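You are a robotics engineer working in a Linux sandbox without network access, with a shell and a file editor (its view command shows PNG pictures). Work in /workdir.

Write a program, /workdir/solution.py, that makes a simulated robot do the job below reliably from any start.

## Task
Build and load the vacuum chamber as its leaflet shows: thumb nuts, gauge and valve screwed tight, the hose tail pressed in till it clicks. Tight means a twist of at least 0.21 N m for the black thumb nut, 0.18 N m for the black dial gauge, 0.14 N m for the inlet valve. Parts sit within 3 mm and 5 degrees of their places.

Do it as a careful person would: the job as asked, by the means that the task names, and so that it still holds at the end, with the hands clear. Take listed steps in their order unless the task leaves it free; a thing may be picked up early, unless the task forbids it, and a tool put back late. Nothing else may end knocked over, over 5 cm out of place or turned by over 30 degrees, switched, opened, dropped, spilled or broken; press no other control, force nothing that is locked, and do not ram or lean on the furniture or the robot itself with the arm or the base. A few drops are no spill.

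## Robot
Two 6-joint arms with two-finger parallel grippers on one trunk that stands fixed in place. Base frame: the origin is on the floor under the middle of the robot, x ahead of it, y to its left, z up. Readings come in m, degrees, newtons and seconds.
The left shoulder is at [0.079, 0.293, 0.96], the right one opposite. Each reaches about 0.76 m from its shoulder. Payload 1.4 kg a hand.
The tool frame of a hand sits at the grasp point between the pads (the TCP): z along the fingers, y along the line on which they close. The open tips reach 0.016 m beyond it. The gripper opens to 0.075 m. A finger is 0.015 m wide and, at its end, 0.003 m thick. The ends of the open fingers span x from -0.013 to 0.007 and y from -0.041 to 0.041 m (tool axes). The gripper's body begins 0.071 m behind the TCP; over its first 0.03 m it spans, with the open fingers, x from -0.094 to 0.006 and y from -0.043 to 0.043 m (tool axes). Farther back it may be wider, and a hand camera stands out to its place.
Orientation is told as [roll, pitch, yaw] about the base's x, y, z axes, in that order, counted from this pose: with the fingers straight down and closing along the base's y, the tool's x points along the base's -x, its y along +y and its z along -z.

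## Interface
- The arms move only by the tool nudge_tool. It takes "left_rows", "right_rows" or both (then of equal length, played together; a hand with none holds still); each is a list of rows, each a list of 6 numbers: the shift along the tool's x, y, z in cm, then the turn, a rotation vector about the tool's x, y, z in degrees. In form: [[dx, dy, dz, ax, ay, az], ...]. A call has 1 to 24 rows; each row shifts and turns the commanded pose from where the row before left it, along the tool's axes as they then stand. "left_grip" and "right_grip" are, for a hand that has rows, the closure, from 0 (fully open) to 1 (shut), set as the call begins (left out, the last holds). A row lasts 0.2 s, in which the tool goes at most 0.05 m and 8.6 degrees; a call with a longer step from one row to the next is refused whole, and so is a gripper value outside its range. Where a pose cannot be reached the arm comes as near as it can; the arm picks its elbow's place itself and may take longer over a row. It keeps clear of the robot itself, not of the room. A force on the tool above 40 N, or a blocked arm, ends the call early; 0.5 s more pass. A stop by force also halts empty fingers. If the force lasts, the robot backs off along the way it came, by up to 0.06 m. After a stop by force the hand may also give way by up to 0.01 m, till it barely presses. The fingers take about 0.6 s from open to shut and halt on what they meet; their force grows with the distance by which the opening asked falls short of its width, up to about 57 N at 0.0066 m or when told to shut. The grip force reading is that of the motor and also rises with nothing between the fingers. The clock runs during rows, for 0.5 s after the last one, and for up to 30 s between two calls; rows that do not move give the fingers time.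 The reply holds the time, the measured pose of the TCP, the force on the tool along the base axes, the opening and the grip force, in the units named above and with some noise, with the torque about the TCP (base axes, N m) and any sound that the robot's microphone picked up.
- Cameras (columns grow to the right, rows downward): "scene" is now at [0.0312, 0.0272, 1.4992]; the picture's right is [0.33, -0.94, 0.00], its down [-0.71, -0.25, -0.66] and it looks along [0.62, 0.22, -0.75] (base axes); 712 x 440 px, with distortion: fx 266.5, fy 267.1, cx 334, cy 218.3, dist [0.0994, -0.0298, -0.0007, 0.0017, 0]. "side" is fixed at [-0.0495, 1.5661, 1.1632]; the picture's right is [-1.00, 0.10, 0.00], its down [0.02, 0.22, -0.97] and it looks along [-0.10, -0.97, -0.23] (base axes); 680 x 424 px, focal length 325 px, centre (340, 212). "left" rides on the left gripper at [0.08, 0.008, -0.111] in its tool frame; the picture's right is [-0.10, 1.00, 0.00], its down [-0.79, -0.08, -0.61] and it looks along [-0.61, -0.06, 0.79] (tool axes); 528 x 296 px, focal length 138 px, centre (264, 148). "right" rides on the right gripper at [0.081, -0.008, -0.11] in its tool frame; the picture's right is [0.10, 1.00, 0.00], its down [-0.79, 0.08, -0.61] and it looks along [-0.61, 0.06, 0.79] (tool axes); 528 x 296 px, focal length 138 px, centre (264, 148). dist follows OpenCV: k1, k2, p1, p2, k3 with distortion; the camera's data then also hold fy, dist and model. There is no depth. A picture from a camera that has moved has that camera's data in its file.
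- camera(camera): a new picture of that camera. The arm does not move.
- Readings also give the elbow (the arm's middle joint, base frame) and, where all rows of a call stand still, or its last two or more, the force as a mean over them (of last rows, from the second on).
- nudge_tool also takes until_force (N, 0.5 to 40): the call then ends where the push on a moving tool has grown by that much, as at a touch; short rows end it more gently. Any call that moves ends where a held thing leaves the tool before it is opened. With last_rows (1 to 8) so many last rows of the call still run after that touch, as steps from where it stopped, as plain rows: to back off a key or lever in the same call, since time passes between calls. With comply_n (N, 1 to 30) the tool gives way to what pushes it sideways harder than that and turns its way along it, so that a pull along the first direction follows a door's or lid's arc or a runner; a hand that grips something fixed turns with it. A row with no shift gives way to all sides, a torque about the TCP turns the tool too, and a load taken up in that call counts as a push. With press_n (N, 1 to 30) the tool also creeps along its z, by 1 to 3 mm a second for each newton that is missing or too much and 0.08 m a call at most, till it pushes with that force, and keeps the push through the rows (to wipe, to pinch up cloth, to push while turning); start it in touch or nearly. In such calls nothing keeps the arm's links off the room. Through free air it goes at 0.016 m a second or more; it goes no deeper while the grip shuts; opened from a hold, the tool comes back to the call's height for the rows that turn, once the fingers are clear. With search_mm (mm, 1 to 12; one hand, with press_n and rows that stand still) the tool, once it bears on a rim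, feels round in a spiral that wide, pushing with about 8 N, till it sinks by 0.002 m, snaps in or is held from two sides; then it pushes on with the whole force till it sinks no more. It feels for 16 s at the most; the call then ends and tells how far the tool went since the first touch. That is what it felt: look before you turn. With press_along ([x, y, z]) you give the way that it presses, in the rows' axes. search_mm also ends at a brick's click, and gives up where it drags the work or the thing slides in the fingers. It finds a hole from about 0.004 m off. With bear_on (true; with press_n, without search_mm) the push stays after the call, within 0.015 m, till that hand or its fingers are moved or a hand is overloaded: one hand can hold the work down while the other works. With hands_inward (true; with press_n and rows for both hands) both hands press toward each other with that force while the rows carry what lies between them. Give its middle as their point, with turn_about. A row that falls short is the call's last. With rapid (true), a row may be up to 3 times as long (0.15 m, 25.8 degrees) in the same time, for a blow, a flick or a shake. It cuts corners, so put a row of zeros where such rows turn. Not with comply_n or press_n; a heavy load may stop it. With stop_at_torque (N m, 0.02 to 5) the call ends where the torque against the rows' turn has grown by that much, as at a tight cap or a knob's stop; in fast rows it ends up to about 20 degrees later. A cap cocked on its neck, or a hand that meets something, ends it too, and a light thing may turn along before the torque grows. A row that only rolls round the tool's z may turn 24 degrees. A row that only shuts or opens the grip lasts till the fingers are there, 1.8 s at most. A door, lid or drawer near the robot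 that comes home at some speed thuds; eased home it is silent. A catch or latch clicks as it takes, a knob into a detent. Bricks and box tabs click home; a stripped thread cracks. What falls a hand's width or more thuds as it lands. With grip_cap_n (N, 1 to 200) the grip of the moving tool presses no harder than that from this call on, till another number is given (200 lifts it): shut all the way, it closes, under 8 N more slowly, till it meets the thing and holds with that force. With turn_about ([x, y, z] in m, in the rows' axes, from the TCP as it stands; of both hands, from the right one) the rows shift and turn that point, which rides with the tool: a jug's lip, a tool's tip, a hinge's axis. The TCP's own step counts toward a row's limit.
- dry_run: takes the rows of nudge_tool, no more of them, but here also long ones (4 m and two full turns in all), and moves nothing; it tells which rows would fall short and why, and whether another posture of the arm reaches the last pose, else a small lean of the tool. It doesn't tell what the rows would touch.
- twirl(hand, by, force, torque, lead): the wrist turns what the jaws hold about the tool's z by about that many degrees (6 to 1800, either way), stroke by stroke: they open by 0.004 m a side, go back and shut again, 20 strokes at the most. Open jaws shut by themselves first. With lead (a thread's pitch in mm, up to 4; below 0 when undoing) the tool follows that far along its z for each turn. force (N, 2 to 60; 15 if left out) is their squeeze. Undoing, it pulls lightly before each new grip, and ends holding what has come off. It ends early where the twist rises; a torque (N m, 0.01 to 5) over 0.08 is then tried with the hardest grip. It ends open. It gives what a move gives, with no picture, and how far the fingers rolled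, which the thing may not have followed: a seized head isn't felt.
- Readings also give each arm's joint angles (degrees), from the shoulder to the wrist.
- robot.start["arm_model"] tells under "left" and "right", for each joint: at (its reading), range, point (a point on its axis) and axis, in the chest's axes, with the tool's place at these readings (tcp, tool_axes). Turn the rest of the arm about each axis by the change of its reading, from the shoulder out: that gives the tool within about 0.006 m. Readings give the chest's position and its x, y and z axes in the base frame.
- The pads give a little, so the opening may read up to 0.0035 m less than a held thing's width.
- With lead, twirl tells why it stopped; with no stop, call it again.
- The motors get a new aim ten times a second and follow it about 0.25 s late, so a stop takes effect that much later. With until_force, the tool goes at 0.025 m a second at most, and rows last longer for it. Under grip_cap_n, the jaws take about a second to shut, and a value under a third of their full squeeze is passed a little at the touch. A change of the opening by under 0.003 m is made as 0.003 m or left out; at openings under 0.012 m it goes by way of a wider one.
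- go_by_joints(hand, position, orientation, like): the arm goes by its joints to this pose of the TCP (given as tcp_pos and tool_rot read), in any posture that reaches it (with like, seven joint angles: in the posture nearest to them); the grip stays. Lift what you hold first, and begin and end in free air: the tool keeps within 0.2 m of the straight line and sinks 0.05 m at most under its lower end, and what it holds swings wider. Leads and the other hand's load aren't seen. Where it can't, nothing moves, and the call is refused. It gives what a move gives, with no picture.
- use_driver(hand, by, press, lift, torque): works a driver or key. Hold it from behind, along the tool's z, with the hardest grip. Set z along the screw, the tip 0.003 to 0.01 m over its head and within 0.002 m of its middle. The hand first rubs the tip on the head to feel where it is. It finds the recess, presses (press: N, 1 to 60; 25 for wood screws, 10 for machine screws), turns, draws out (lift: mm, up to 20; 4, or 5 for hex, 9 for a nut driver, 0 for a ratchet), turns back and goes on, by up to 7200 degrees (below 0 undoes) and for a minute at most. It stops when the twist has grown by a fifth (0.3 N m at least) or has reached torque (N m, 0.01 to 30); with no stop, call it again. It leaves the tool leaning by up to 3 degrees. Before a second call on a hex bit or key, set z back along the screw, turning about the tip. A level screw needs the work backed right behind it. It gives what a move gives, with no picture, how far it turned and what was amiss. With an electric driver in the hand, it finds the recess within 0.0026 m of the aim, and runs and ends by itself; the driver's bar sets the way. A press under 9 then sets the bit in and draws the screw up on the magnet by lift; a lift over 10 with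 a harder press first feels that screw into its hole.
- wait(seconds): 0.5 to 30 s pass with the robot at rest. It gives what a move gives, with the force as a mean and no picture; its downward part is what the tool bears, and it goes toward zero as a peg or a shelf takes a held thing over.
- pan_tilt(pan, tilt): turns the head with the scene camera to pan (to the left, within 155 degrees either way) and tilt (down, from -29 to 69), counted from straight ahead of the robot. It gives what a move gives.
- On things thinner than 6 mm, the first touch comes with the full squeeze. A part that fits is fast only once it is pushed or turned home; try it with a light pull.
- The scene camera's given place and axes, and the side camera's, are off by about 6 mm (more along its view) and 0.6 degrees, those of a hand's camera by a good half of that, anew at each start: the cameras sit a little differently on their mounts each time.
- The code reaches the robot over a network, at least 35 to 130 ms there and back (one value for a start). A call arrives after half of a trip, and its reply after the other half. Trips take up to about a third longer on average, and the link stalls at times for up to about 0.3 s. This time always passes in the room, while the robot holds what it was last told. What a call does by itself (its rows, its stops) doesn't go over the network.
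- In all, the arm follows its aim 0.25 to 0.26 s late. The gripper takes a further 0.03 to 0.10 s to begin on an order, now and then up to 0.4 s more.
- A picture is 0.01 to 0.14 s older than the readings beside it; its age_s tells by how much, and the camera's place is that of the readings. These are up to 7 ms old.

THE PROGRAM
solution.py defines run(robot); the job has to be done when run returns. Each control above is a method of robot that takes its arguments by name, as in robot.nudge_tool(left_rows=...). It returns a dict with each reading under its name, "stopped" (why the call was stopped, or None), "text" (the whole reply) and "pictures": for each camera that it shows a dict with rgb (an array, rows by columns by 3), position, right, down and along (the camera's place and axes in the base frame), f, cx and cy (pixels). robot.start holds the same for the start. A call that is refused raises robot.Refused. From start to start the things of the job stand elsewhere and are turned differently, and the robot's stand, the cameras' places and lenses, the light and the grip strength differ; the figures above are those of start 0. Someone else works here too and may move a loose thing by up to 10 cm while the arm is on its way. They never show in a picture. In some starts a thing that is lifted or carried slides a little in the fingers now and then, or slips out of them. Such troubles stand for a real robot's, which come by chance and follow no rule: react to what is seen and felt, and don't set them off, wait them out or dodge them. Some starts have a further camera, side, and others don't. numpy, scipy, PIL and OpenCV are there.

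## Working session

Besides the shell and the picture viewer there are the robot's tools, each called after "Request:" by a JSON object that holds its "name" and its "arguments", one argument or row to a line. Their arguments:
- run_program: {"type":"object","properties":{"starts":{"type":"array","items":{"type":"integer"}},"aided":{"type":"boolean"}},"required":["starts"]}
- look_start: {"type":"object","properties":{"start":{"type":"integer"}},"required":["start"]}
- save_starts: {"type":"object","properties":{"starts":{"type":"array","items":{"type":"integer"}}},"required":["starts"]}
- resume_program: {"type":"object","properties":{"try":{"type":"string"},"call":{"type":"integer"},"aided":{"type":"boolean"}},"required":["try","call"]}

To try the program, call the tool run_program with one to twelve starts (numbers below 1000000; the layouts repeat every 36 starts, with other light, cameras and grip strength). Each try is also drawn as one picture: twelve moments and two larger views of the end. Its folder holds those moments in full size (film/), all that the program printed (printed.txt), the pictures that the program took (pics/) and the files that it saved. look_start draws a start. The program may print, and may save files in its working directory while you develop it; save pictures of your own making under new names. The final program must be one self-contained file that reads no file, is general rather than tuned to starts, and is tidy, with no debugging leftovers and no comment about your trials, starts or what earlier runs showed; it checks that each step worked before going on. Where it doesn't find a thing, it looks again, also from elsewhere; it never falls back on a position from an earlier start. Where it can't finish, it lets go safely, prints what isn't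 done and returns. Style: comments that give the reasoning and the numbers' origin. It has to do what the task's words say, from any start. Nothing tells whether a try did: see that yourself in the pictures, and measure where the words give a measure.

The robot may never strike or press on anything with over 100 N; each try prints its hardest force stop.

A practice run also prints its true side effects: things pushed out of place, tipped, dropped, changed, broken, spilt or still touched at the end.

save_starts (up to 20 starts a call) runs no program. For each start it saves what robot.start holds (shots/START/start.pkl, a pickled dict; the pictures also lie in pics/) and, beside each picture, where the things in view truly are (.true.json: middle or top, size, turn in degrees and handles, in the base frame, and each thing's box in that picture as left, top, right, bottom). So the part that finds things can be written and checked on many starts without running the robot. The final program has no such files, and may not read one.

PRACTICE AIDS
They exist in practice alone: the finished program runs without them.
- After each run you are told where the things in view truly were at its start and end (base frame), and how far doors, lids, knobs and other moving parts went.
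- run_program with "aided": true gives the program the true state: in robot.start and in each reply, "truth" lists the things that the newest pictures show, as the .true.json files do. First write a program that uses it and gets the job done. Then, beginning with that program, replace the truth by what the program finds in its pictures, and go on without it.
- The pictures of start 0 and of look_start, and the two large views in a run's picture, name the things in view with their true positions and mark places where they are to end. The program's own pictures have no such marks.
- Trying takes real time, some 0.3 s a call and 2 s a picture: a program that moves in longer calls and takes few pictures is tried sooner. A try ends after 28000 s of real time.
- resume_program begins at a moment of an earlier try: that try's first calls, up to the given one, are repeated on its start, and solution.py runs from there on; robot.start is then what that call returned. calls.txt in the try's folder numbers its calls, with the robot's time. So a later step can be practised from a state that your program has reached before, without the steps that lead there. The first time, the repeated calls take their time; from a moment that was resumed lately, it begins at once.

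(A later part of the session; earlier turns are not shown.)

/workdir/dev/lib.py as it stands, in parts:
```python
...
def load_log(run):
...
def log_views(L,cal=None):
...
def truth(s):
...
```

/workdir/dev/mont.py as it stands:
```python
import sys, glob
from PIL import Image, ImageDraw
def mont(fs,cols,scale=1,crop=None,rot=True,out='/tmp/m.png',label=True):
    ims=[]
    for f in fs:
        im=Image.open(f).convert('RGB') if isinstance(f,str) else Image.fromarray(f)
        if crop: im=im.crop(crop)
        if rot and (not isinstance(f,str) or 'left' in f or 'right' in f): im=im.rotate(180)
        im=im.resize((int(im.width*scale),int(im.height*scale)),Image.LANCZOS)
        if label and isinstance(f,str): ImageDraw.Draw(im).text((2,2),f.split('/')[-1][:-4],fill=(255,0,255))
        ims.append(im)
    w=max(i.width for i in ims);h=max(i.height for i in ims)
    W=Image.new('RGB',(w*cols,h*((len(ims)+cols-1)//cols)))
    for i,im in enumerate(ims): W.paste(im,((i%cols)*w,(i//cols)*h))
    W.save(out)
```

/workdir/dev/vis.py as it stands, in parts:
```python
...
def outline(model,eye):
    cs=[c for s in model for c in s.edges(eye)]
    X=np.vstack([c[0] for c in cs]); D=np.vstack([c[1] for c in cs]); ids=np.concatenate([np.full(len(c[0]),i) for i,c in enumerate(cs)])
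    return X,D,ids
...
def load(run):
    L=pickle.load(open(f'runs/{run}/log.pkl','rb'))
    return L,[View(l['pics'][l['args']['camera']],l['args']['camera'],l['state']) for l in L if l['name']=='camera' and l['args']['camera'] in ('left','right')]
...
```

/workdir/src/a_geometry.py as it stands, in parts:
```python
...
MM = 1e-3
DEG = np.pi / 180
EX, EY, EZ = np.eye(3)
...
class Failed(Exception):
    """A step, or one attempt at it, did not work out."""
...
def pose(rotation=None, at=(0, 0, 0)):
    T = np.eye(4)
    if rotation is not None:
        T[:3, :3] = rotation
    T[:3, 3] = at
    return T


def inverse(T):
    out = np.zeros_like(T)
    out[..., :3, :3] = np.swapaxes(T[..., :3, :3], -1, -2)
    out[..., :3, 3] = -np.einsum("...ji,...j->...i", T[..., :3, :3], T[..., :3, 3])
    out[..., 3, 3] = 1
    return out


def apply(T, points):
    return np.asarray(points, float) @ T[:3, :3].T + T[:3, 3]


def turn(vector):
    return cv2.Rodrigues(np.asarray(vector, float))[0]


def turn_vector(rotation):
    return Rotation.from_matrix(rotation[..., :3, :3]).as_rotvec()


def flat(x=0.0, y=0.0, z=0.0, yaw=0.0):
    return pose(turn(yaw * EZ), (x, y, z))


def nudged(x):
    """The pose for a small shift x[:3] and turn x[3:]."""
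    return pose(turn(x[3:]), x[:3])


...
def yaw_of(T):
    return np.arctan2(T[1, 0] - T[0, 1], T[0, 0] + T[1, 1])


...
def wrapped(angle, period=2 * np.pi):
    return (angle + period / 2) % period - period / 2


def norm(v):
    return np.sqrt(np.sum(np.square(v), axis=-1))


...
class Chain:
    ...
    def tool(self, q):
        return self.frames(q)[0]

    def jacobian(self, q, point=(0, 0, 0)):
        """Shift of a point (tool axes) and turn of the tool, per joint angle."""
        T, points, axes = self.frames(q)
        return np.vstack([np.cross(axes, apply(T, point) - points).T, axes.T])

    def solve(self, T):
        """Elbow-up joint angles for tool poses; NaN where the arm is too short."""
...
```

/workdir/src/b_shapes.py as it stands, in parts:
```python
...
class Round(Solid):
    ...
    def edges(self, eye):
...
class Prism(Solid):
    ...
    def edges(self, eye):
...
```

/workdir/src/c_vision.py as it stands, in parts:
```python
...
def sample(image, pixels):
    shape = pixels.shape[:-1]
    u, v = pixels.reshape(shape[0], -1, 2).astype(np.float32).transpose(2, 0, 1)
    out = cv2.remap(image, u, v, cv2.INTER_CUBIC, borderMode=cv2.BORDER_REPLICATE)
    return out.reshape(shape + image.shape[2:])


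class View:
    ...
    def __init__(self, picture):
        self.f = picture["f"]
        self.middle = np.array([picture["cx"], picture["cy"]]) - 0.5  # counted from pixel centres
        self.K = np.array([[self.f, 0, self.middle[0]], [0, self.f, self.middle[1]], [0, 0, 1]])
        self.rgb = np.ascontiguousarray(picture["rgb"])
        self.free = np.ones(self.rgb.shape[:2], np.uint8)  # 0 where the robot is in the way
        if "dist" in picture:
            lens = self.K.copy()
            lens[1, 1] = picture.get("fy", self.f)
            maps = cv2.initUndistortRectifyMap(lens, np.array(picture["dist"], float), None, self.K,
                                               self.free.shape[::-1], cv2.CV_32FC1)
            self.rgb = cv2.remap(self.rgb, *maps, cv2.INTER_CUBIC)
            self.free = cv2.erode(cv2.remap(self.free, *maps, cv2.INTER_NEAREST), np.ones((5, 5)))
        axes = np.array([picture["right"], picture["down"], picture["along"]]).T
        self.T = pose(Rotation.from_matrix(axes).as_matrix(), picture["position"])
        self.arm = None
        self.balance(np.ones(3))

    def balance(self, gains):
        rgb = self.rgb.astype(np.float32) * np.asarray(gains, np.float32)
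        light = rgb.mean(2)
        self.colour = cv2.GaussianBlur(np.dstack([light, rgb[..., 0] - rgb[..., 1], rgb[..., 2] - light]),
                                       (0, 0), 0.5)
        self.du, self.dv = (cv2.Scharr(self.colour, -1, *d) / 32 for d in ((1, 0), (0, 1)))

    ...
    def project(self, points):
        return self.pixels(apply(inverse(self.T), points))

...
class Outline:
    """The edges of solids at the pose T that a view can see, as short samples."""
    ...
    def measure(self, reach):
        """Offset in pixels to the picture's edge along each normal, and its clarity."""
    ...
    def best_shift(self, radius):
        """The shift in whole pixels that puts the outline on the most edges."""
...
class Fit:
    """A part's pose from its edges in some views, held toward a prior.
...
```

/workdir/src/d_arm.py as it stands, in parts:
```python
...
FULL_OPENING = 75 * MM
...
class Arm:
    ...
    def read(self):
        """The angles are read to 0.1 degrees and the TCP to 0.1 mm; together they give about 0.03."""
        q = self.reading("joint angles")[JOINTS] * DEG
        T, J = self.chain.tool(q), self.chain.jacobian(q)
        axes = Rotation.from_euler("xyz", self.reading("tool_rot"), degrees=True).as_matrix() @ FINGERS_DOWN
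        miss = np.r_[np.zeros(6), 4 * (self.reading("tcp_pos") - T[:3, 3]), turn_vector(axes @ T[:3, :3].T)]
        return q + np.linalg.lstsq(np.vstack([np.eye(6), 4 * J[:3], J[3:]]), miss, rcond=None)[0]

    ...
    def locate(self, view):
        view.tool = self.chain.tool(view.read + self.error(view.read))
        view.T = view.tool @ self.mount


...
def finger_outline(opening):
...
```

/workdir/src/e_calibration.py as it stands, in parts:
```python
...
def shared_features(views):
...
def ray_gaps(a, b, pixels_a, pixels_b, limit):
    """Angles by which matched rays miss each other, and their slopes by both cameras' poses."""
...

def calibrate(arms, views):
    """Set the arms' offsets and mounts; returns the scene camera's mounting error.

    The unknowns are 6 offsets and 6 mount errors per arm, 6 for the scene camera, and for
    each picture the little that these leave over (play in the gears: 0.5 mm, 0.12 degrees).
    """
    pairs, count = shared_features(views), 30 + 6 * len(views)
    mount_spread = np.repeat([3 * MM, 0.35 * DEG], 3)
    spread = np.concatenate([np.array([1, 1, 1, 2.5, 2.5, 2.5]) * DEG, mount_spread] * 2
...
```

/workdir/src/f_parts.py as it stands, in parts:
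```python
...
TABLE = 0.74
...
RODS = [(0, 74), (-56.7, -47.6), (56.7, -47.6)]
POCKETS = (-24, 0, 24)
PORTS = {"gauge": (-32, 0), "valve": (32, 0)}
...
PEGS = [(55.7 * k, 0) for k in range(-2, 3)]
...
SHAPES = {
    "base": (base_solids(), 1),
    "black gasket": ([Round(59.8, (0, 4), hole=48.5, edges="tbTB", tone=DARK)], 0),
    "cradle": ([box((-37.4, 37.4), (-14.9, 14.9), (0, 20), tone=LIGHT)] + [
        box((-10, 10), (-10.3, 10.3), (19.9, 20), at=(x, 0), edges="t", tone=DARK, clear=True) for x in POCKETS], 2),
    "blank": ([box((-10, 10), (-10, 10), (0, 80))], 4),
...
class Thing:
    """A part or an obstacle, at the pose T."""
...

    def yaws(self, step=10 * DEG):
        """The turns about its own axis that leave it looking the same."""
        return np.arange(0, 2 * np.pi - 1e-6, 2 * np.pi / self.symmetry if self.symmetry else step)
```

```bash
cd /workdir; python - <<'E'
s=open('src/c_vision.py').read()
s=s.replace("""        rgb = self.rgb.astype(np.float32) * np.asarray(gains, np.float32)
        light""","""        self.balanced = rgb = self.rgb.astype(np.float32) * np.asarray(gains, np.float32)
        light""")
open('src/c_vision.py','w').write(s)
E
cat > src/g_finding.py <<'E'


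# ---------------------------------------------------------------------------
# Finding parts: colours tell roughly where one lies, its edges then tell exactly.
# Every camera is balanced so that the table's wood has one colour. The others are given
# against that, as logarithms: brightness, red over green, blue over the other two.
# ---------------------------------------------------------------------------

WOOD = np.array([135.0, 120.0, 82.0])
COLOURS = {  # mean and spread, measured on the parts
    "wood": ((-0.04, 0, 0), (0.18, 0.045, 0.06)),
    "pale": ((0.36, 0.03, -0.08), (0.12, 0.05, 0.08)),
    "haze": ((0.03, -0.11, 0.15), (0.18, 0.045, 0.06)),
    "grey": ((0.08, -0.17, 0.29), (0.22, 0.06, 0.08)),
    "white": ((0.6, -0.11, 0.3), (0.18, 0.06, 0.08)),
    "black": ((-1.0, -0.1, 0.27), (0.3, 0.12, 0.18)),
    "blue": ((-0.27, -0.41, 0.84), (0.3, 0.16, 0.22)),
    "red": ((-0.3, 0.65, -0.39), (0.25, 0.22, 0.22)),
    "brass": ((-0.15, 0, -0.35), (0.35, 0.08, 0.18)),
}


def around(radius, z, at=(0, 0), count=12):
    a = 2 * np.pi * np.arange(count) / count
    return np.column_stack([at[0] + radius * np.cos(a), at[1] + radius * np.sin(a), 0 * a + z])


def grid(xs, ys, z):
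    return np.stack(np.meshgrid(xs, ys, [z]), -1).reshape(-1, 3).astype(float)


def frame_of(x, y, z):
    return np.vstack([grid((-0.7 * x, 0, 0.7 * x), (-y, y), z), grid((-x, x), (-0.4 * y, 0.4 * y), z)])


# kind: (height of its foot over the table, [(colours, points in mm)]); a "-" before colours means "not".
PAINT = {
    "base": (0, [("blue", np.vstack([around(80, 12, count=18), around(62, 12)])), ("-blue", around(99, 6, count=18))]),
    "tray": (0, [("pale", np.vstack([grid(np.arange(-130, 140, 33), (-18, 22), 18), grid((-133, 139), (0, 45), 18)])),
                 ("-pale", np.vstack([grid(np.arange(-120, 140, 40), (-42,), 0), grid((-156, 162), (-10, 20), 9)])),
                 ("-wood pale", np.vstack([around(7, 27, at, 6) for at in PEGS]))]),
    "lid": (12, [("grey", np.vstack([grid((-12, 0, 12), (30, 45), 6), grid((-40, -20, 0, 20, 40), (-33, -46), 6)])),
                 ("-grey", np.vstack([around(12, 16, at, 6) for at in PORTS.values()])),
                 ("-grey", np.array([(0, -74, 6), (-62, 45, 6), (62, 45, 6), (-76, 0, 6), (76, 0, 6)])),
                 ("grey", np.array([(0.85 * x, 0.85 * y, 6) for x, y in RODS]))]),
    "red gasket": (0, [("red", around(54, 8, count=20)), ("-red", np.vstack([around(36, 5), around(72, 5)]))]),
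    "black gasket": (12, [("black", around(54, 3, count=20)), ("-black", around(38, 3)), ("-black", around(70, 3))]),
    "cradle": (0, [("white grey", grid((-32, -16, 0, 16, 32), (-11, 0, 11), 20)), ("white", frame_of(36, 13, 20)),
                   ("-white grey", frame_of(50, 28, 10))]),
    "sinker": (0, [("grey", grid((-32, -16, 16, 32), (-9, 0, 9), 12)), ("-grey white", frame_of(49, 25, 6)),
                   ("-white", frame_of(36, 13, 12))]),
    "tube": (0, [("haze grey", np.vstack([around(42, z) for z in (10, 55, 100)])),
                 ("-haze grey", np.vstack([around(130, 55), grid((0,), (-66, 66), 30), grid((0,), (-66, 66), 80)]))]),
    "nut": (0, [("black", around(9, 13, count=8)), ("-black", around(26, 7)), ("wood haze", around(26, 7))]),
}


def wood_gains(views, table):
    """Gains that give the table its standard colour; most of these points show bare wood."""
    seen = [sample(view.rgb, pixels)[view.usable(pixels)] for view in views for pixels in [view.project(table)]]
    return WOOD / np.maximum(np.median(np.vstack(seen), 0), 10)


def colour_shares(view):
    """For each colour a picture of how surely a pixel has it."""
    r, g, b = np.log((cv2.GaussianBlur(view.balanced, (0, 0), 0.6) + 3) / (WOOD + 3)).transpose(2, 0, 1)
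    colour = np.dstack([(r + g + b) / 3, r - g, b - (r + g) / 2])
    odds = {name: np.exp(-0.5 * np.sum(((colour - mean) / spread) ** 2, -1))
            for name, (mean, spread) in COLOURS.items()}
    total = sum(odds.values()) + 0.003
    return {name: odd / total for name, odd in odds.items()}


def paint_score(view, shares, paint, places, yaw):
    """How well the colours round each place suit the part: 0 to 1."""
    score = np.ones(len(places))
    for colours, points in paint:
        pixels = view.project(places[:, None] + apply(flat(yaw=yaw), points * MM))
        usable = view.usable(pixels)
        u, v = np.moveaxis(np.round(pixels).astype(int) * usable[..., None], -1, 0)
        share = sum(shares[name][v, u] for name in colours.lstrip("-").split())
        share = 1 - share if colours[0] == "-" else share
        score *= np.sum(share * usable, 1) / np.maximum(usable.sum(1), 0.6 * len(points))
    return score


def candidates(view, kind, low, high, known, count=4):
    """The likeliest poses of a part on the table between two corners, best first, with their scores."""
    foot, paint = PAINT[kind]
    symmetry, shares = SHAPES[kind][1], colour_shares(view)
    size = max(norm(points[:, :2]).max() for _, points in paint) * MM
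    step = np.clip(size / 10, 4 * MM, 6 * MM)
    places = grid(np.arange(low[0], high[0], step), np.arange(low[1], high[1], step), TABLE + foot * MM)
    for thing in known:
        places = places[thing.shadow_distance(places) > 8 * MM]
    yaws = np.arange(0, 2 * np.pi / symmetry, 1.5 * step / size) if symmetry and kind != "base" else [0.0]
    if len(yaws) > 1:  # skip the places where its main colour is missing whichever way it is turned
        main = paint_score(view, shares, [(paint[0][0], around(10, paint[0][1][0, 2], count=6))], places, 0)
        places = places[main > 0.2] if kind in ("cradle", "sinker") else places
    if not len(places):
        return []
    scores = np.array([paint_score(view, shares, paint, places, yaw) for yaw in yaws])
    best, found = scores.max(0), []
    while len(found) < count and best.max() > 0.05:
        k = best.argmax()
        found.append((flat(*places[k], yaws[scores[:, k].argmax()]), best[k]))
        best = np.where(norm(places - places[k]) < 0.025, 0, best)
    return found
E
python - <<'E'
s=open('/workdir/src/f_parts.py').read()
s=s.replace('''    def yaws(self''','''    def shadow_distance(self, points):
        """Distance of points from the thing as seen from above; negative inside its outline."""
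        hull = ConvexHull(apply(self.T, self.corners)[:, :2]).equations
        return (points[..., :2] @ hull[:, :2].T + hull[:, 2]).max(-1)

    def yaws(self''')
open('/workdir/src/f_parts.py','w').write(s)
E
cat > /tmp/a.py <<'E'
exec(open('/workdir/dev/lib.py').read())
import time
for s in (0,2,3,6,8,10,11,12,13,14):
    L=load_log(f'011_start{s}'); arms,V=log_views(L); v=V[0]; tr=truth(s)
    v.balance(wood_gains([v],grid(np.arange(.36,.66,.01),np.arange(-.1,.5,.01),.74)))
    known=[]; out=[]; t=time.time()
    for kind in PAINT:
        c=candidates(v,kind,(.2,-.45),(.9,.7),known,5 if kind=='nut' else 3)
        n=3 if kind=='nut' else 1
        for T,sc in c[:n]: known.append(Thing(kind,T))
        ref=tr.get(kind) or ([sorted(tr['washer'],key=lambda T:T[1,3])[0]] if kind=='tray' else [])
        err=min([norm(T[:2,3]-U[:2,3])*1000 for U in ref for T,_ in c[:n]]+[999])
        out.append(f"{kind[:5]} {err:.0f} "+'/'.join(f'{sc*100:.0f}' for _,sc in c))
    print(s,' | '.join(out),round(time.time()-t))
E
python /tmp/a.py
```

```text
0 base 10 95/54/45 | tray 13 78/45/41 | lid 22 57/39/30 | red g 10 89/28/27 | black 12 97/32/30 | cradl 16 79/60/55 | sinke 11 85/52/43 | tube 14 63/56/55 | nut 10 74/72/61/36/26 15
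2 base 3 96/51/49 | tray 7 80/44/43 | lid 6 86/34/33 | red g 8 95/27/26 | black 5 93/31/30 | cradl 6 69/54/53 | sinke 5 93/54/53 | tube 12 85/76/70 | nut 7 83/81/77/37/31 15
3 base 9 94/51/51 | tray 3 79/46/44 | lid 9 79/38/34 | red g 5 98/24/23 | black 5 91/32/30 | cradl 3 90/55/51 | sinke 4 90/54/49 | tube 13 75/68/62 | nut 4 79/79/73/26/24 15
6 base 21 98/51/50 | tray 18 81/46/45 | lid 19 88/41/34 | red g 29 93/23/23 | black 21 92/34/30 | cradl 24 58/57/56 | sinke 22 91/56/55 | tube 24 70/69/58 | nut 14 82/82/81/39/26 14
8 base 12 98/55/54 | tray 20 76/44/44 | lid 21 83/32/32 | red g 13 98/27/26 | black 19 90/34/32 | cradl 15 75/58/58 | sinke 13 93/54/51 | tube 36 74/73/66 | nut 20 79/76/69/40/29 14
10 base 12 96/53/52 | tray 13 76/44/43 | lid 12 86/37/37 | red g 7 99/25/24 | black 7 93/31/28 | cradl 7 74/60/57 | sinke 8 87/51/47 | tube 17 70/60/57 | nut 6 77/76/76/45/29 14
11 base 10 99/53/52 | tray 13 81/44/44 | lid 5 86/46/38 | red g 17 97/24/23 | black 13 88/30/28 | cradl 11 86/53/52 | sinke 7 72/54/53 | tube 27 75/72/62 | nut 8 83/81/79/29/26 14
12 base 18 99/53/50 | tray 19 75/42/42 | lid 19 52/34/30 | red g 21 96/28/24 | black 13 95/42/36 | cradl 13 73/57/52 | sinke 9 86/48/46 | tube 20 75/65/64 | nut 18 75/70/55/43/28 14
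13 base 9 95/55/53 | tray 10 77/46/45 | lid 5 88/37/36 | red g 11 88/28/25 | black 4 92/30/30 | cradl 9 76/58/56 | sinke 6 67/57/57 | tube 12 80/71/70 | nut 4 83/72/71/41/27 14
14 base 7 95/52/51 | tray 2 80/46/41 | lid 4 82/47/46 | red g 10 94/29/23 | black 8 92/31/29 | cradl 449 55/54/53 | sinke 5 87/56/54 | tube 13 81/68/62 | nut 7 84/81/71/39/32 14
```

```bash
cd /workdir; python - <<'E'
s=open('src/g_finding.py').read()
a=s.index('def frame_of'); b=s.index('def wood_gains')
s=s[:a]+'''def beside(colours, x, y, z):
    """One group of points for each side of a rectangle."""
    return ([(colours, grid((-0.6 * x, 0, 0.6 * x), (side * y,), z)) for side in (1, -1)]
            + [(colours, grid((-x, x), (-0.3 * y, 0, 0.3 * y), z))])


# kind: (height of its foot over the table, [(colours, points in mm)]); a "-" before colours means "not".
# The first group is the same whichever way the part is turned.
PAINT = {
    "base": (0, [("blue", np.vstack([around(80, 12, count=18), around(62, 12)])), ("-blue", around(99, 6, count=18))]),
    "tray": (0, [("pale", around(20, 18)), ("pale", grid(np.arange(-130, 140, 33), (-18, 22), 18)),
                 ("-pale", np.vstack([grid(np.arange(-120, 140, 40), (-42,), 0), grid((-156, 162), (-10, 20), 9)])),
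                 ("-wood pale", np.vstack([around(7, 27, at, 6) for at in PEGS]))]),
    "lid": (12, [("grey", around(5, 6, count=4)),
                 ("grey", np.vstack([grid((-12, 0, 12), (30, 45), 6), grid((-40, -20, 0, 20, 40), (-33, -46), 6)])),
                 ("-grey white", np.vstack([around(12, 16, at, 6) for at in PORTS.values()])),
                 ("-grey", np.array([(0, -74, 6), (-62, 45, 6), (62, 45, 6), (-76, 0, 6), (76, 0, 6)])),
                 ("grey", np.array([(0.85 * x, 0.85 * y, 6) for x, y in RODS]))]),
    "red gasket": (0, [("red", around(54, 8, count=20)), ("-red", np.vstack([around(36, 5), around(72, 5)]))]),
    "black gasket": (12, [("black", around(54, 3, count=20)), ("-black", around(38, 3)), ("-black", around(70, 3))]),
    "cradle": (0, [("white grey", around(10, 20)), ("white grey", grid((-32, -16, 16, 32), (-11, 0, 11), 20)),
                   ("-white", grid(POCKETS, (0,), 20)), *beside("white", 36, 13, 20)[::2],
                   *beside("-white grey", 52, 30, 10)]),
    "sinker": (0, [("grey", around(11, 12)), ("grey", grid((-32, -18, 18, 32), (-9, 0, 9), 12)),
                   *beside("-grey white", 49, 26, 6)]),
    "tube": (0, [("haze grey", np.vstack([around(42, z) for z in (10, 55, 100)])),
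                 ("-haze grey", around(130, 55)), ("-haze grey", grid((0,), (-66, 66), (30, 55, 80)))]),
    "nut": (0, [("black", around(9, 13, count=8)), ("-black", around(26, 7)), ("wood haze", around(26, 7))]),
}


'''+s[b:]
s=s.replace("np.meshgrid(xs, ys, [z])","np.meshgrid(xs, ys, z)").replace("def grid(xs, ys, z):","def grid(xs, ys, z):")
a=s.index('def colour_shares')
s=s[:a]+'''def colour_shares(view):
    """For each colour a picture of how surely a pixel has it."""
    r, g, b = np.log((cv2.GaussianBlur(view.balanced, (0, 0), 0.6) + 3) / (WOOD + 3)).transpose(2, 0, 1)
    colour = np.dstack([(r + g + b) / 3, r - g, b - (r + g) / 2])
    odds = {name: np.exp(-0.5 * np.sum(((colour - mean) / spread) ** 2, -1))
            for name, (mean, spread) in COLOURS.items()}
    total = sum(odds.values()) + 0.003
    return {name: odd / total for name, odd in odds.items()}


def paint_score(view, paint, places, yaw):
    """How well the colours round each place suit the part: 0 to 1."""
    score = np.ones(len(places))
    for colours, points in paint:
        live = np.flatnonzero(score > 0.15)
        pixels = view.project(places[live, None] + apply(flat(yaw=yaw), points * MM))
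        usable = view.usable(pixels)
        u, v = np.moveaxis(np.round(pixels).astype(int) * usable[..., None], -1, 0)
        share = sum(view.shares[name][v, u] for name in colours.lstrip("-").split())
        share = 1 - share if colours[0] == "-" else share
        score[live] *= np.sum(share * usable, 1) / np.maximum(usable.sum(1), 0.6 * len(points))
    return score * (score > 0.15)


def candidates(view, kind, low, high, known, count):
    """The likeliest poses of a part on the table between two corners, best first, with their scores."""
    foot, paint = PAINT[kind]
    view.shares = view.shares or colour_shares(view)
    size, symmetry = max(norm(points[:, :2]).max() for _, points in paint) * MM, SHAPES[kind][1]
    step = np.clip(size / 15, 3 * MM, 6 * MM)
    places = grid(np.arange(low[0], high[0], step), np.arange(low[1], high[1], step), TABLE + foot * MM)
    places = places[paint_score(view, paint[:1], places, 0) > 0.3]
    for thing in known:
        places = places[thing.shadow_distance(places) > 8 * MM]
    yaws = np.arange(0, 2 * np.pi / symmetry, 1.5 * step / size) if symmetry and kind != "base" else [0.0]
    scores = np.array([paint_score(view, paint, places, yaw) for yaw in yaws])
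    best, found = scores.max(0), []
    while len(found) < count and best.any():
        k = best.argmax()
        found.append((flat(*places[k], yaws[scores[:, k].argmax()]), best[k]))
        best = np.where(norm(places - places[k]) < max(0.025, 0.3 * size), 0, best)
    return found


def search(views, kind, low, high, known, count=1):
    """Fits of up to `count` parts of a kind, sought by colour in the first view and checked in all."""
    solids, found = SHAPES[kind][0], []
    others = [(thing.solids, thing.T) for thing in known]
    for T, score in candidates(views[0], kind, low, high, known, count + 2):
        if len(found) >= count and score < 0.6 * found[count - 1][0]:
            break
        if kind == "base":  # its colour is the same all round; the rods and rails tell its turn
            T = max((Fit(views[:1], solids, T @ flat(yaw=yaw * DEG), (5, 5, 0.5, 0.1, 0.1, 5), reaches=(3, 2))
                     for yaw in range(0, 360, 10)), key=lambda fit: fit.match).T
        spread, near = (8, 8, 5, 1, 1, 6), nearest_views(views, T)
        rough = Fit(views[:1], solids, T, (8, 8, 0.5, 0.1, 0.1, 6), others, reaches=(4, 3, 2))
        fit = Fit(near, solids, T, spread, others, reaches=(6, 4, 3, 2, 1.5, 1.5), start=rough.T)
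        found = sorted(found + [(score * min(fit.match / 0.5, 1), fit)], key=lambda f: -f[0])
    return [fit for merit, fit in found[:count] if merit > 0.15]


def nearest_views(views, T, count=6):
    """The first view, and the nearest others that show a place."""
    showing = [view for view in views[1:] if view.usable(view.project(T[:3, 3] + 0.01 * EZ))]
    return views[:1] + sorted(showing, key=lambda view: norm(view.T[:3, 3] - T[:3, 3]))[:count]
'''
open('src/g_finding.py','w').write(s)
s=open('src/c_vision.py').read()
s=s.replace("        self.arm = None\n","        self.arm = self.shares = None\n")
open('src/c_vision.py','w').write(s)
E
cat > /tmp/a.py <<'E'
exec(open('/workdir/dev/lib.py').read())
import time
for s in map(int,sys.argv[1:]):
    L=load_log(f'011_start{s}'); cal,P=pickle.load(open(f'/workdir/runs/011_start{s}/cal.pkl','rb')); arms,V=log_views(L,cal); tr=truth(s)
    for v,T in zip(V,P): v.T=T
    V=V[:15]
    for c in (None,*arms.values()):
        own=[v for v in V if v.arm is c]; g=wood_gains(own,grid(np.arange(.36,.66,.01),np.arange(-.1,.5,.01),.74))
        for v in own: v.balance(g)
    known=[]; out=[]; t=time.time()
    for kind in PAINT:
        F=search(V,kind,(.2,-.45),(.9,.7),known,3 if kind=='nut' else 1)
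        for f in F: known.append(Thing(kind,f.T))
        ref=tr.get(kind) or ([sorted(tr['washer'],key=lambda T:T[1,3])[0]@flat(z=-.026)] if kind=='tray' else [])
        f,U=min([(f,U) for U in ref for f in F],key=lambda p:norm(p[0].T[:2,3]-p[1][:2,3]))
        d=(f.T[:3,3]-U[:3,3])*1000; sy=SHAPES[kind][1]
        out.append(f"{kind[:5]} {d[0]:.0f},{d[1]:.0f},{d[2]:.0f} {wrapped(yaw_of(f.T)-yaw_of(U),2*np.pi/sy)/DEG if sy else 0:.0f} m"+'/'.join(f'{f.match*100:.0f}' for f in F))
    print(s,' | '.join(out),round(time.time()-t))
E
python /tmp/a.py 0 2 3 6 8 > /tmp/o1 & python /tmp/a.py 10 11 12 13 14; wait; cat /tmp/o1
```

```text
10 base -12,4,-9 -0 m79 | tray -10,3,-6 1 m73 | lid -10,5,-11 1 m88 | red g -15,6,-11 0 m90 | black -14,4,-9 0 m94 | cradl -14,4,-9 1 m86 | sinke -13,4,-10 0 m77 | tube -13,5,-11 0 m53 | nut -12,3,-7 0 m93/93/94 6
11 base -5,-10,-5 -1 m73 | tray -9,-4,-1 -1 m55 | lid -10,-8,-8 -1 m90 | red g 1,-13,-7 0 m95 | black 3,-10,-5 0 m91 | cradl -1,-8,-3 -2 m74 | sinke -6,-7,-4 -1 m77 | tube -1,-12,-7 0 m59 | nut -4,-6,-3 0 m79/88/82 5
12 base -11,1,-7 -0 m77 | tray -10,2,-2 1 m42 | lid -11,2,-12 0 m93 | red g -15,2,-10 0 m92 | black -14,1,-9 0 m87 | cradl -14,0,-6 1 m80 | sinke -13,2,-10 1 m72 | tube -11,3,2 0 m31 | nut -12,2,-12 0 m80/82/89 7
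13 base 9,-9,-1 -1 m78 | tray 4,-7,-1 -1 m61 | lid 4,-11,-5 -1 m94 | red g 13,-15,-4 0 m89 | black 16,-11,-3 0 m92 | cradl 7,-12,-4 -0 m69 | sinke 13,-10,-0 -1 m77 | tube 12,-11,-4 0 m56 | nut 11,-13,-6 0 m77/88/78 7
14 base -18,3,-6 4 m54 | tray -15,3,-6 1 m69 | lid -16,4,-11 1 m95 | red g -20,7,-12 0 m89 | black -22,4,-8 0 m90 | cradl -20,2,-5 -0 m77 | sinke -19,1,-6 1 m80 | tube -19,4,-10 0 m53 | nut -17,0,-5 0 m89/83/90 6
0 base 5,-12,-5 -1 m84 | tray -4,-6,-6 -2 m75 | lid -3,-14,-9 -2 m98 | red g 15,-17,-8 0 m94 | black 14,-11,-6 0 m97 | cradl 9,-12,-6 -1 m94 | sinke 9,-9,-6 -1 m82 | tube 9,-15,-8 0 m60 | nut 11,-7,-3 0 m89/94/93 6
2 base 2,-6,-11 -1 m74 | tray 1,-5,-3 -0 m38 | lid -1,-7,-13 -0 m82 | red g 5,-7,-13 0 m90 | black 5,-5,-12 0 m85 | cradl 3,-6,-12 -0 m83 | sinke 2,-6,-11 -1 m76 | tube 3,-6,-13 0 m44 | nut 4,-6,-12 0 m71/84/81 6
3 base 5,-1,-5 -0 m83 | tray 5,-3,-6 -1 m68 | lid 6,-2,-8 -0 m84 | red g 6,0,-8 0 m89 | black 5,1,-8 0 m95 | cradl 5,-1,-6 -1 m93 | sinke 5,-0,-5 0 m82 | tube 6,-0,-6 0 m64 | nut 6,-1,-6 0 m96/88/83 7
6 base 11,-20,-1 -2 m84 | tray 1,-15,-1 -2 m77 | lid 2,-22,-2 -1 m92 | red g 21,-26,-4 0 m94 | black 22,-18,-3 0 m95 | cradl 17,-20,-2 -1 m91 | sinke 19,-15,-5 -2 m78 | tube 17,-25,-4 0 m56 | nut 14,-17,-1 0 m82/93/90 5
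8 base -4,1,-3 1 m85 | tray -4,2,-2 0 m64 | lid -3,2,-5 -0 m95 | red g -3,2,-4 0 m97 | black -4,3,-3 0 m98 | cradl -3,2,-3 -1 m89 | sinke -4,2,-3 -0 m83 | tube -3,2,-5 0 m53 | nut -3,2,-5 0 m94/95/86 6
```

```bash
cd /workdir; python - <<'E'
s=open('src/e_calibration.py').read()
a=s.index('def calibrate')
s=s[:a]+'''def finger_sighting(arm, views):
    """The fingertips tell where the camera sits on the hand, which no feature in the room does."""
    own, wires = [copy.copy(view) for view in views if view.arm is arm], finger_outline(FULL_OPENING)
    for view in own:
        view.T = arm.mount
    shift, _ = max((Outline(view, wires, np.eye(4), masked=False).best_shift(9) for view in own),
                   key=lambda found: found[1])
    return Fit(own, wires, np.eye(4), (4, 4, 4, 0.4, 0.4, 0.4), reaches=(5, 5, 4, 3, 2, 1.5, 1.5),
               start=pose(at=arm.mount[:3, :2] @ shift * 0.12 / own[0].f), masked=False)


class Calibration:
    """Sets the arms' offsets and mounts, and the poses of the views, by least squares.

    The unknowns are 6 offsets and 6 mount errors per arm, 6 for the scene camera, for each picture
    the little that these leave over (play in the gears), and then the poses of parts on the table.
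    """

    def __init__(self, arms, views):
        self.arms, self.views, self.things = arms, views, []
        self.mounts, self.given = [arm.mount for arm in arms], [view.T for view in views]
        self.sightings, self.pairs = [finger_sighting(arm, views) for arm in arms], shared_features(views)
        mount = np.repeat([3 * MM, 0.35 * DEG], 3)
        self.spread = np.concatenate([np.array([1, 1, 1, 2.5, 2.5, 2.5]) * DEG, mount] * 2 + [2 * mount]
                                     + [np.repeat([0.5 * MM, 0.12 * DEG], 3)] * len(views))
        self.x = np.zeros(len(self.spread))
        for limit in np.repeat([0.1, 0.04, 0.015, 0.007, 0.004], 3):
            matches = self.improve(limit)
        if any(sum(n for n, view in zip(matches, views) if view.arm is arm) < 300 for arm in arms):
            raise Failed("too few shared features to calibrate the arms")

    def level(self, things, heights):
        """Go on with parts that are known to stand level at these heights."""
        self.things = things
        for thing, height in zip(things, heights):
            level = flat(*thing.T[:2, 3], height, yaw_of(thing.T))
            self.given.append(level)
            self.x = np.r_[self.x, thing.T[:3, 3] - level[:3, 3], turn_vector(thing.T @ inverse(level))]
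            self.spread = np.r_[self.spread, np.array([50, 50, 0.7]) * MM, np.array([0.1, 0.1, 10]) * DEG]
        for reach in (2, 2, 1.5, 1.5):
            self.improve(0.004, reach)

    def place(self, x):
        for k, arm in enumerate(self.arms):
            arm.offsets, arm.mount = x[12 * k:12 * k + 6], nudged(x[12 * k + 6:12 * k + 12]) @ self.mounts[k]
        self.head_error = nudged(x[24:30])
        for k, item in enumerate(self.views + self.things):
            if k >= len(self.views):
                item.T = self.given[k]
            elif item.arm:
                item.arm.locate(item)
            else:
                item.T = self.given[k] @ self.head_error
            rest = x[30 + 6 * k:36 + 6 * k]
            item.T = pose(turn(rest[3:]) @ item.T[:3, :3], item.T[:3, 3] + rest[:3])
        return np.array([item.T for item in self.views + self.things])

    def equations(self, limit, reach):
        """For pairs of poses: their numbers, the misses, and the misses' slopes and weights."""
        for i, j, pixels_a, pixels_b in self.pairs:
            gap, slopes = ray_gaps(self.views[i], self.views[j], pixels_a, pixels_b, limit)
            if len(gap) >= 6:
                yield i, j, gap, slopes, 1 / (1 + (4 * gap / limit) ** 2) ** 2 / max(limit / 2, 0.004) ** 2
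        for (i, view), (k, thing) in itertools.product(enumerate(self.views), enumerate(self.things)):
            if view.usable(view.project(thing.T[:3, 3])):
                outline = Outline(view, thing.solids, thing.T, [(t.solids, t.T) for t in self.things if t is not thing])
                if len(outline.at) > 20:
                    offset, clarity = outline.measure(reach)
                    shift, spin = (part @ thing.T[:3, :3].T for part in np.hsplit(outline.jacobian(), 2))
                    slopes = np.hstack([shift, spin + np.cross(thing.T[:3, 3] - view.T[:3, 3], shift), -shift, -spin])
                    weights = outline.weights * clarity / (1 + (offset / (0.4 * reach)) ** 2) ** 2
                    yield i, len(self.views) + k, offset, slopes, weights / 1.5 ** 2

    def improve(self, limit, reach=None):
        count = len(self.x) - 30
        moved, poses = [self.place(self.x + 1e-6 * e) for e in np.eye(len(self.x))[:30]], self.place(self.x)
        by_unknown = np.hstack([np.array([np.hstack([m[:, :3, 3] - poses[:, :3, 3], turn_vector(
            m[:, :3, :3] @ poses[:, :3, :3].transpose(0, 2, 1))]).ravel() / 1e-6 for m in moved]).T, np.eye(count)])
        H, g, matches = np.zeros((count, count)), np.zeros(count), np.zeros(len(poses))
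        for i, j, miss, slopes, weights in self.equations(limit, reach):
            both = np.r_[6 * i:6 * i + 6, 6 * j:6 * j + 6]
            H[np.ix_(both, both)] += slopes.T @ (slopes * weights[:, None])
            g[both] -= slopes.T @ (weights * miss)
            matches[[i, j]] += len(miss)
        H, g = by_unknown.T @ H @ by_unknown + np.diag(self.spread ** -2), by_unknown.T @ g - self.x / self.spread ** 2
        for k, fit in enumerate(self.sightings):
            # Less weight than the fit claims: its pictures all show the same edges.
            own, seen, weight = slice(12 * k + 6, 12 * k + 12), inverse(fit.T), fit.information / 3
            H[own, own] += weight
            g[own] += weight @ (np.r_[seen[:3, 3], turn_vector(seen)] - self.x[own])
        self.x = self.x + np.linalg.solve(H, g)
        self.place(self.x)
        return matches
'''
open('src/e_calibration.py','w').write(s)
E
cat > /tmp/a.py <<'E'
exec(open('/workdir/dev/lib.py').read())
import time
for s in map(int,sys.argv[1:]):
    L=load_log(f'011_start{s}'); arms,V=log_views(L); tr=truth(s); V=V[:15]; t=time.time()
    for c in (None,*arms.values()):
        own=[v for v in V if v.arm is c]; g=wood_gains(own,grid(np.arange(.36,.66,.01),np.arange(-.1,.5,.01),.74))
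        for v in own: v.balance(g)
    C=Calibration(list(arms.values()),V); t1=time.time()-t
    known=[]; out=[]
    for kind in PAINT:
        F=search(V,kind,(.2,-.45),(.9,.7),known,3 if kind=='nut' else 1)
        for f in F: known.append(Thing(kind,f.T))
    an=[k for k in known if k.kind not in ('tube','tray')]
    C.level(an,[TABLE+PAINT[k.kind][0]*MM for k in an])
    for kind in PAINT:
        ref=tr.get(kind) or ([sorted(tr['washer'],key=lambda T:T[1,3])[0]@flat(z=-.026)] if kind=='tray' else [])
        f,U=min([(f,U) for U in ref for f in known if f.kind==kind],key=lambda p:norm(p[0].T[:2,3]-p[1][:2,3]))
        d=(f.T[:3,3]-U[:3,3])*1000; sy=SHAPES[kind][1]
        if f in an: out.append(f"{kind[:5]} {d[0]:.0f},{d[1]:.0f},{d[2]:.1f} {wrapped(yaw_of(f.T)-yaw_of(U),2*np.pi/sy)/DEG if sy else 0:.0f}")
    print(s,' | '.join(out),round(t1),round(time.time()-t)); x=C.x; sp=C.spread
    print('    ',np.round(x[:6]/DEG,1),np.round(x[12:18]/DEG,1),'mounts z',np.round((x/sp)[np.r_[6:12,18:30]],1),'rest',np.sqrt(np.mean((x/sp)[30:120]**2)).round(2))
    pickle.dump(({h:(a.offsets,a.mount) for h,a in arms.items()},[v.T for v in V],[(k.kind,k.T) for k in known]),open(f'/workdir/runs/011_start{s}/cal2.pkl','wb'))
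E
python /tmp/a.py 0 2 3 6 8 > /tmp/o1 & python /tmp/a.py 10 11 12 13 14; wait; cat /tmp/o1
```

```text
10 base -10,5,0.6 0 | lid -10,5,-0.9 1 | red g -15,6,-0.2 0 | black -14,5,-0.0 0 | cradl -14,5,0.1 0 | sinke -13,5,-0.7 0 | nut -12,3,0.5 0 8 16
     [-0.6  0.9 -0.9  3.8 -0.2 -3.2] [ 0.5  0.5 -1.1  2.9  0.2 -1.5] mounts z [-0.4 -0.2  2.2  0.6 -0.8  0.2  1.6 -0.2 -0.7  0.8  0.9 -0.8  1.4  0.6 -2.  -0.5 -0.4 -0.4] rest 0.49
11 base -3,-11,-0.0 -1 | lid -10,-10,-1.3 -1 | red g 3,-14,-0.5 0 | black 5,-9,-0.5 0 | cradl 1,-8,0.6 -2 | sinke -5,-7,-0.1 -1 | nut -3,-6,0.5 0 8 16
     [ 0.4 -0.  -0.3 -0.4 -1.6  2.6] [-2.5  0.5 -0.4  3.  -2.6  2.4] mounts z [ 0.4  0.3 -0.3  0.1 -0.3  0.1  0.4  0.  -1.2 -0.3 -0.1 -0.7  0.   0.4  0.  -0.8  0.2  1.1] rest 0.75
12 base -11,-0,0.7 -0 | lid -13,1,-1.3 0 | red g -14,1,-0.2 0 | black -14,0,0.2 0 | cradl -13,0,0.1 -0 | sinke -13,0,-0.5 0 | nut -13,1,-0.3 0 8 17
     [-0.5  0.5 -0.4  3.3 -0.3  2.6] [ 0.   0.3 -0.7  3.1  0.5  0.2] mounts z [ 0.3  1.  -0.3 -0.9  1.   0.3  1.7 -1.1 -0.4 -0.4 -0.1 -0.9 -0.1  0.8 -1.5 -1.7 -0.2  0.3] rest 0.64
13 base 11,-10,0.8 -1 | lid 5,-12,-0.8 -1 | red g 16,-15,-0.2 0 | black 17,-10,-0.2 0 | cradl 8,-13,-0.1 -0 | sinke 16,-8,0.1 -1 | nut 12,-13,-0.3 0 7 18
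     [ 0.5  0.3 -1.1 -2.4 -1.3  1.2] [-1.6  0.4 -0.9  0.2 -1.2 -0.9] mounts z [-0.9 -0.5  0.2  1.   0.5  0.1  0.1  0.3 -0.  -0.2 -1.1  0.5 -0.9 -1.3  2.6 -0.4  1.   0.9] rest 0.63
14 base -27,3,0.9 -1 | lid -18,3,-1.8 1 | red g -22,4,-0.5 0 | black -22,3,-0.4 0 | cradl -19,2,0.6 -0 | sinke -19,1,0.1 1 | nut -17,1,0.8 0 7 18
     [-0.7  0.8 -0.7  5.   0.4 -0.1] [ 0.4  0.7 -0.6  3.8  0.3 -0.7] mounts z [ 0.7 -1.8 -1.   0.2  0.1  0.6  0.   0.1  0.6 -0.   0.8 -0.1 -0.2  0.3  0.3 -1.4 -0.3 -0.6] rest 0.55
0 base 6,-15,0.6 -2 | lid -3,-17,-1.5 -2 | red g 17,-20,-0.3 0 | black 16,-13,0.1 0 | cradl 10,-14,0.2 -2 | sinke 11,-11,-0.1 -2 | nut 13,-8,0.5 0 9 17
     [ 2.4  0.4 -1.3 -1.8  2.3  2. ] [-2.5  0.4 -0.3  2.  -0.9  0. ] mounts z [ 1.1  0.7 -1.7  0.4 -0.3 -0.4 -2.   0.5 -0.6  0.  -0.7 -0.9  0.7 -1.6  0.4  0.2  1.8  1.6] rest 0.68
2 base 2,-6,0.3 -1 | lid -2,-7,-1.0 -0 | red g 4,-8,-0.4 0 | black 4,-5,-0.5 0 | cradl 2,-5,0.4 -0 | sinke 1,-5,0.0 -1 | nut 4,-6,-0.2 0 8 18
     [ 0.2  0.4 -1.4  0.3 -0.2  2.5] [-0.4  0.7 -1.8  2.   1.1 -0.5] mounts z [ 0.5 -1.4  0.  -0.7  1.4  0.2  0.5 -1.   1.5 -0.1  0.1 -0.9  0.6 -1.3 -0.7 -0.9  0.8  0.6] rest 0.53
3 base 5,-0,0.8 -0 | lid 4,-1,-0.7 -0 | red g 5,0,-0.1 0 | black 4,0,-0.6 0 | cradl 5,-1,0.2 -0 | sinke 5,-0,0.0 0 | nut 5,-1,0.1 0 8 17
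     [-0.2  0.2 -0.9 -0.2  0.3  1.8] [ 0.1  0.2 -1.   0.   0.8 -1.5] mounts z [ 0.7  0.6  0.  -0.7  1.  -0.1  0.7  1.1 -1.6 -1.   0.8 -0.5  0.3 -1.6 -0.  -0.3 -0.2 -0.7] rest 0.4
6 base 12,-21,1.0 -3 | lid 2,-23,-0.2 -1 | red g 22,-27,-0.2 0 | black 23,-18,-0.4 0 | cradl 18,-20,-0.2 -2 | sinke 19,-15,-0.5 -2 | nut 15,-16,0.1 0 9 16
     [ 1.2 -0.1 -0.7 -4.2 -2.6  2.3] [-2.4  0.3 -0.6  1.  -0.2 -3.3] mounts z [-0.5  1.8 -1.2 -0.3 -0.  -0.8 -0.4  1.2 -0.1  0.4  0.5 -0.4  0.7 -1.1  1.2 -0.9  2.8  2.3] rest 0.52
8 base -3,1,0.7 0 | lid -4,2,-0.8 -0 | red g -2,2,-0.1 0 | black -3,3,0.0 0 | cradl -3,3,0.0 -1 | sinke -4,2,-0.2 -0 | nut -3,2,-0.2 0 9 17
     [-0.   0.2 -0.6  1.3  0.5 -1.6] [-0.5  0.1 -0.4  1.2 -0.9  3.4] mounts z [-1.5  0.3  0.8 -0.8 -0.6  0.   0.5  0.5 -0.   0.5  0.1 -0.7 -1.2  0.4  0.4  0.1 -0.9  0.3] rest 0.45
```

```bash
cd /workdir; cat > /tmp/a.py <<'E'
exec(open('/workdir/dev/lib.py').read())
# camera poses in the true frame: align the calibrated views rigidly to the truth
out={}
for s in (0,2,3,6,8,10,11,12,13,14):
    L=load_log(f'011_start{s}'); cal,P,K=pickle.load(open(f'/workdir/runs/011_start{s}/cal2.pkl','rb')); arms,V=log_views(L); tr=truth(s)
    given={h:a.mount.copy() for h,a in arms.items()}
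    A=[];B=[]
    for k,T in K:
        if k in ('red gasket','black gasket','lid','cradle','sinker'): A.append(T[:2,3]); B.append(tr[k][0][:2,3])
    A=np.array(A);B=np.array(B); a=A-A.mean(0); b=B-B.mean(0); th=np.arctan2(np.sum(a[:,0]*b[:,1]-a[:,1]*b[:,0]),np.sum(a*b))
    W=flat(*B.mean(0),0,th)@flat(*-A.mean(0),0); sc=np.sum(norm(a))/np.sum(norm(b))
    print(s,'yaw',round(th/DEG,2),'scale',round(sc,4),'res',np.round(norm(apply(W,np.c_[A,0*A[:,0]])[:,:2]-B)*1000,1), 'scene',np.round((W@P[0]-V[0].T)[:3,3]*1000,0),np.round(turn_vector(W@P[0]@inverse(V[0].T))/DEG,1))
    for h,a in arms.items():
        Q=np.array([v.read for v in V[:15] if v.arm is a]); T=np.array([W@p@inverse(cal[h][1]) for v,p in zip(V,P) if v.arm is a])
        out[s,h]=(Q,T); R=a.chain.tool(Q); d=(T[:,:3,3]-R[:,:3,3])*1000
        print('   ',h,np.round(cal[h][0]/DEG,1),'tcp err',d.mean(0).round(1),d.std(0).round(1),'rot',(turn_vector(inverse(R)@T)/DEG).mean(0).round(1))
pickle.dump(out,open('/tmp/tools.pkl','wb'))
E
python /tmp/a.py
```

```text
0 yaw 1.92 scale 0.9993 res [0.3 0.2 0.2 0.7 0.3] scene [ 8. -5.  4.] [-0.4 -0.2  0.2]
    left [ 2.4  0.4 -1.3 -1.8  2.3  2. ] tcp err [ 0.3 -0.3  6. ] [1.7 4.5 1.7] rot [-2.1 -1.5 -1.4]
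    right [-2.5  0.4 -0.3  2.  -0.9  0. ] tcp err [ 2.9 -2.7 -2. ] [0.7 3.  2.3] rot [-0.9  1.4  0.8]
2 yaw 0.65 scale 0.9999 res [0.2 0.3 0.4 0.3 0.6] scene [ 5. -3.  8.] [-0.2  0.6 -0. ]
    left [ 0.2  0.4 -1.4  0.3 -0.2  2.5] tcp err [1.2 0.1 4.7] [1.1 1.6 0.4] rot [-0.1 -0.5 -2.9]
    right [-0.4  0.7 -1.8  2.   1.1 -0.5] tcp err [ 3.8 -1.7  3.4] [0.8 0.5 1.8] rot [ 0.5  1.  -0.6]
3 yaw 0.04 scale 1.0011 res [0.7 0.5 0.7 0.4 0.3] scene [ 3. -1.  5.] [-0.2  0.2  0.5]
    left [-0.2  0.2 -0.9 -0.2  0.3  1.8] tcp err [-0.7  0.5  3.4] [0.9 1.5 0.4] rot [-0.5 -0.5 -2. ]
    right [ 0.1  0.2 -1.   0.   0.8 -1.5] tcp err [-0.  -2.1  3.9] [1.  1.6 0.5] rot [ 0.7 -0.3 -1.7]
6 yaw 2.0 scale 1.0004 res [0.4 0.3 0.7 0.8 0.1] scene [ 0. -1. -2.] [-0.7  0.6 -0.5]
    left [ 1.2 -0.1 -0.7 -4.2 -2.6  2.3] tcp err [-2.8 -1.8  8.2] [2.6 7.2 3.6] rot [ 0.7 -4.2 -2.5]
    right [-2.4  0.3 -0.6  1.  -0.2 -3.3] tcp err [0.2 0.  0.1] [1.4 1.1 1.2] rot [-0.2  0.6 -2.9]
8 yaw 0.09 scale 1.0022 res [0.4 0.5 0.7 0.4 0.9] scene [ 2.  4. -3.] [0.6 0.  0.3]
    left [-0.   0.2 -0.6  1.3  0.5 -1.6] tcp err [0.7 0.4 0.9] [0.9 1.1 1.3] rot [-0.2  0.8  1.4]
    right [-0.5  0.1 -0.4  1.2 -0.9  3.4] tcp err [-0.2 -1.6  0.1] [1.5 2.  1.4] rot [-0.7  0.6  3.9]
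10 yaw -0.39 scale 1.0011 res [0.8 0.5 0.6 0.3 0.1] scene [  2. -11.   8.] [ 0.1  0.4 -0. ]
    left [-0.6  0.9 -0.9  3.8 -0.2 -3.2] tcp err [ 3.2  2.4 -3.1] [1.4 4.2 4. ] rot [1.  2.8 2.7]
    right [ 0.5  0.5 -1.1  2.9  0.2 -1.5] tcp err [ 2.4 -3.6  0.2] [0.6 2.8 2.7] rot [-0.5  1.9 -1.4]
11 yaw 1.3 scale 0.9963 res [1.2 1.  0.9 0.8 0.8] scene [ 3. -1. -2.] [0.3 0.6 0.6]
    left [ 0.4 -0.  -0.3 -0.4 -1.6  2.6] tcp err [-0.1 -0.3  2. ] [1.1 1.7 0.8] rot [ 0.8 -0.8 -3.4]
    right [-2.5  0.5 -0.4  3.  -2.6  2.4] tcp err [ 1.   1.  -3.1] [1.7 4.6 3.5] rot [-2.2  1.9  3.8]
12 yaw -0.15 scale 0.9988 res [0.4 0.5 0.4 0.6 0.3] scene [3. 1. 5.] [ 0.2  1.2 -0.2]
    left [-0.5  0.5 -0.4  3.3 -0.3  2.6] tcp err [ 2.   1.6 -3.1] [1.5 4.8 3.4] rot [ 0.8  2.6 -3.1]
    right [ 0.   0.3 -0.7  3.1  0.5  0.2] tcp err [ 3.1 -2.6 -0.6] [1.  3.8 2.9] rot [-0.2  2.2  0.6]
13 yaw 1.07 scale 0.9993 res [0.3 0.4 0.6 0.3 0.7] scene [ 7.  8. -8.] [-0.2  0.2  0.1]
    left [ 0.5  0.3 -1.1 -2.4 -1.3  1.2] tcp err [-1.1 -1.4  6.4] [1.5 5.4 2. ] rot [ 0.2 -2.7 -1.4]
    right [-1.6  0.4 -0.9  0.2 -1.2 -0.9] tcp err [0.1 0.9 2. ] [0.7 1.4 0.6] rot [-0.7 -0.4 -0.4]
14 yaw -0.41 scale 1.0 res [0.6 0.7 0.9 1.1 0.6] scene [18.  1. -2.] [-0.1  1.   0.1]
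    left [-0.7  0.8 -0.7  5.   0.4 -0.1] tcp err [ 4.3  5.  -4.8] [1.9 6.8 5.1] rot [ 0.7  4.1 -0.6]
    right [ 0.4  0.7 -0.6  3.8  0.3 -0.7] tcp err [ 4.3 -2.8 -3.7] [1.  4.7 4. ] rot [-0.6  3.1 -0.4]
```

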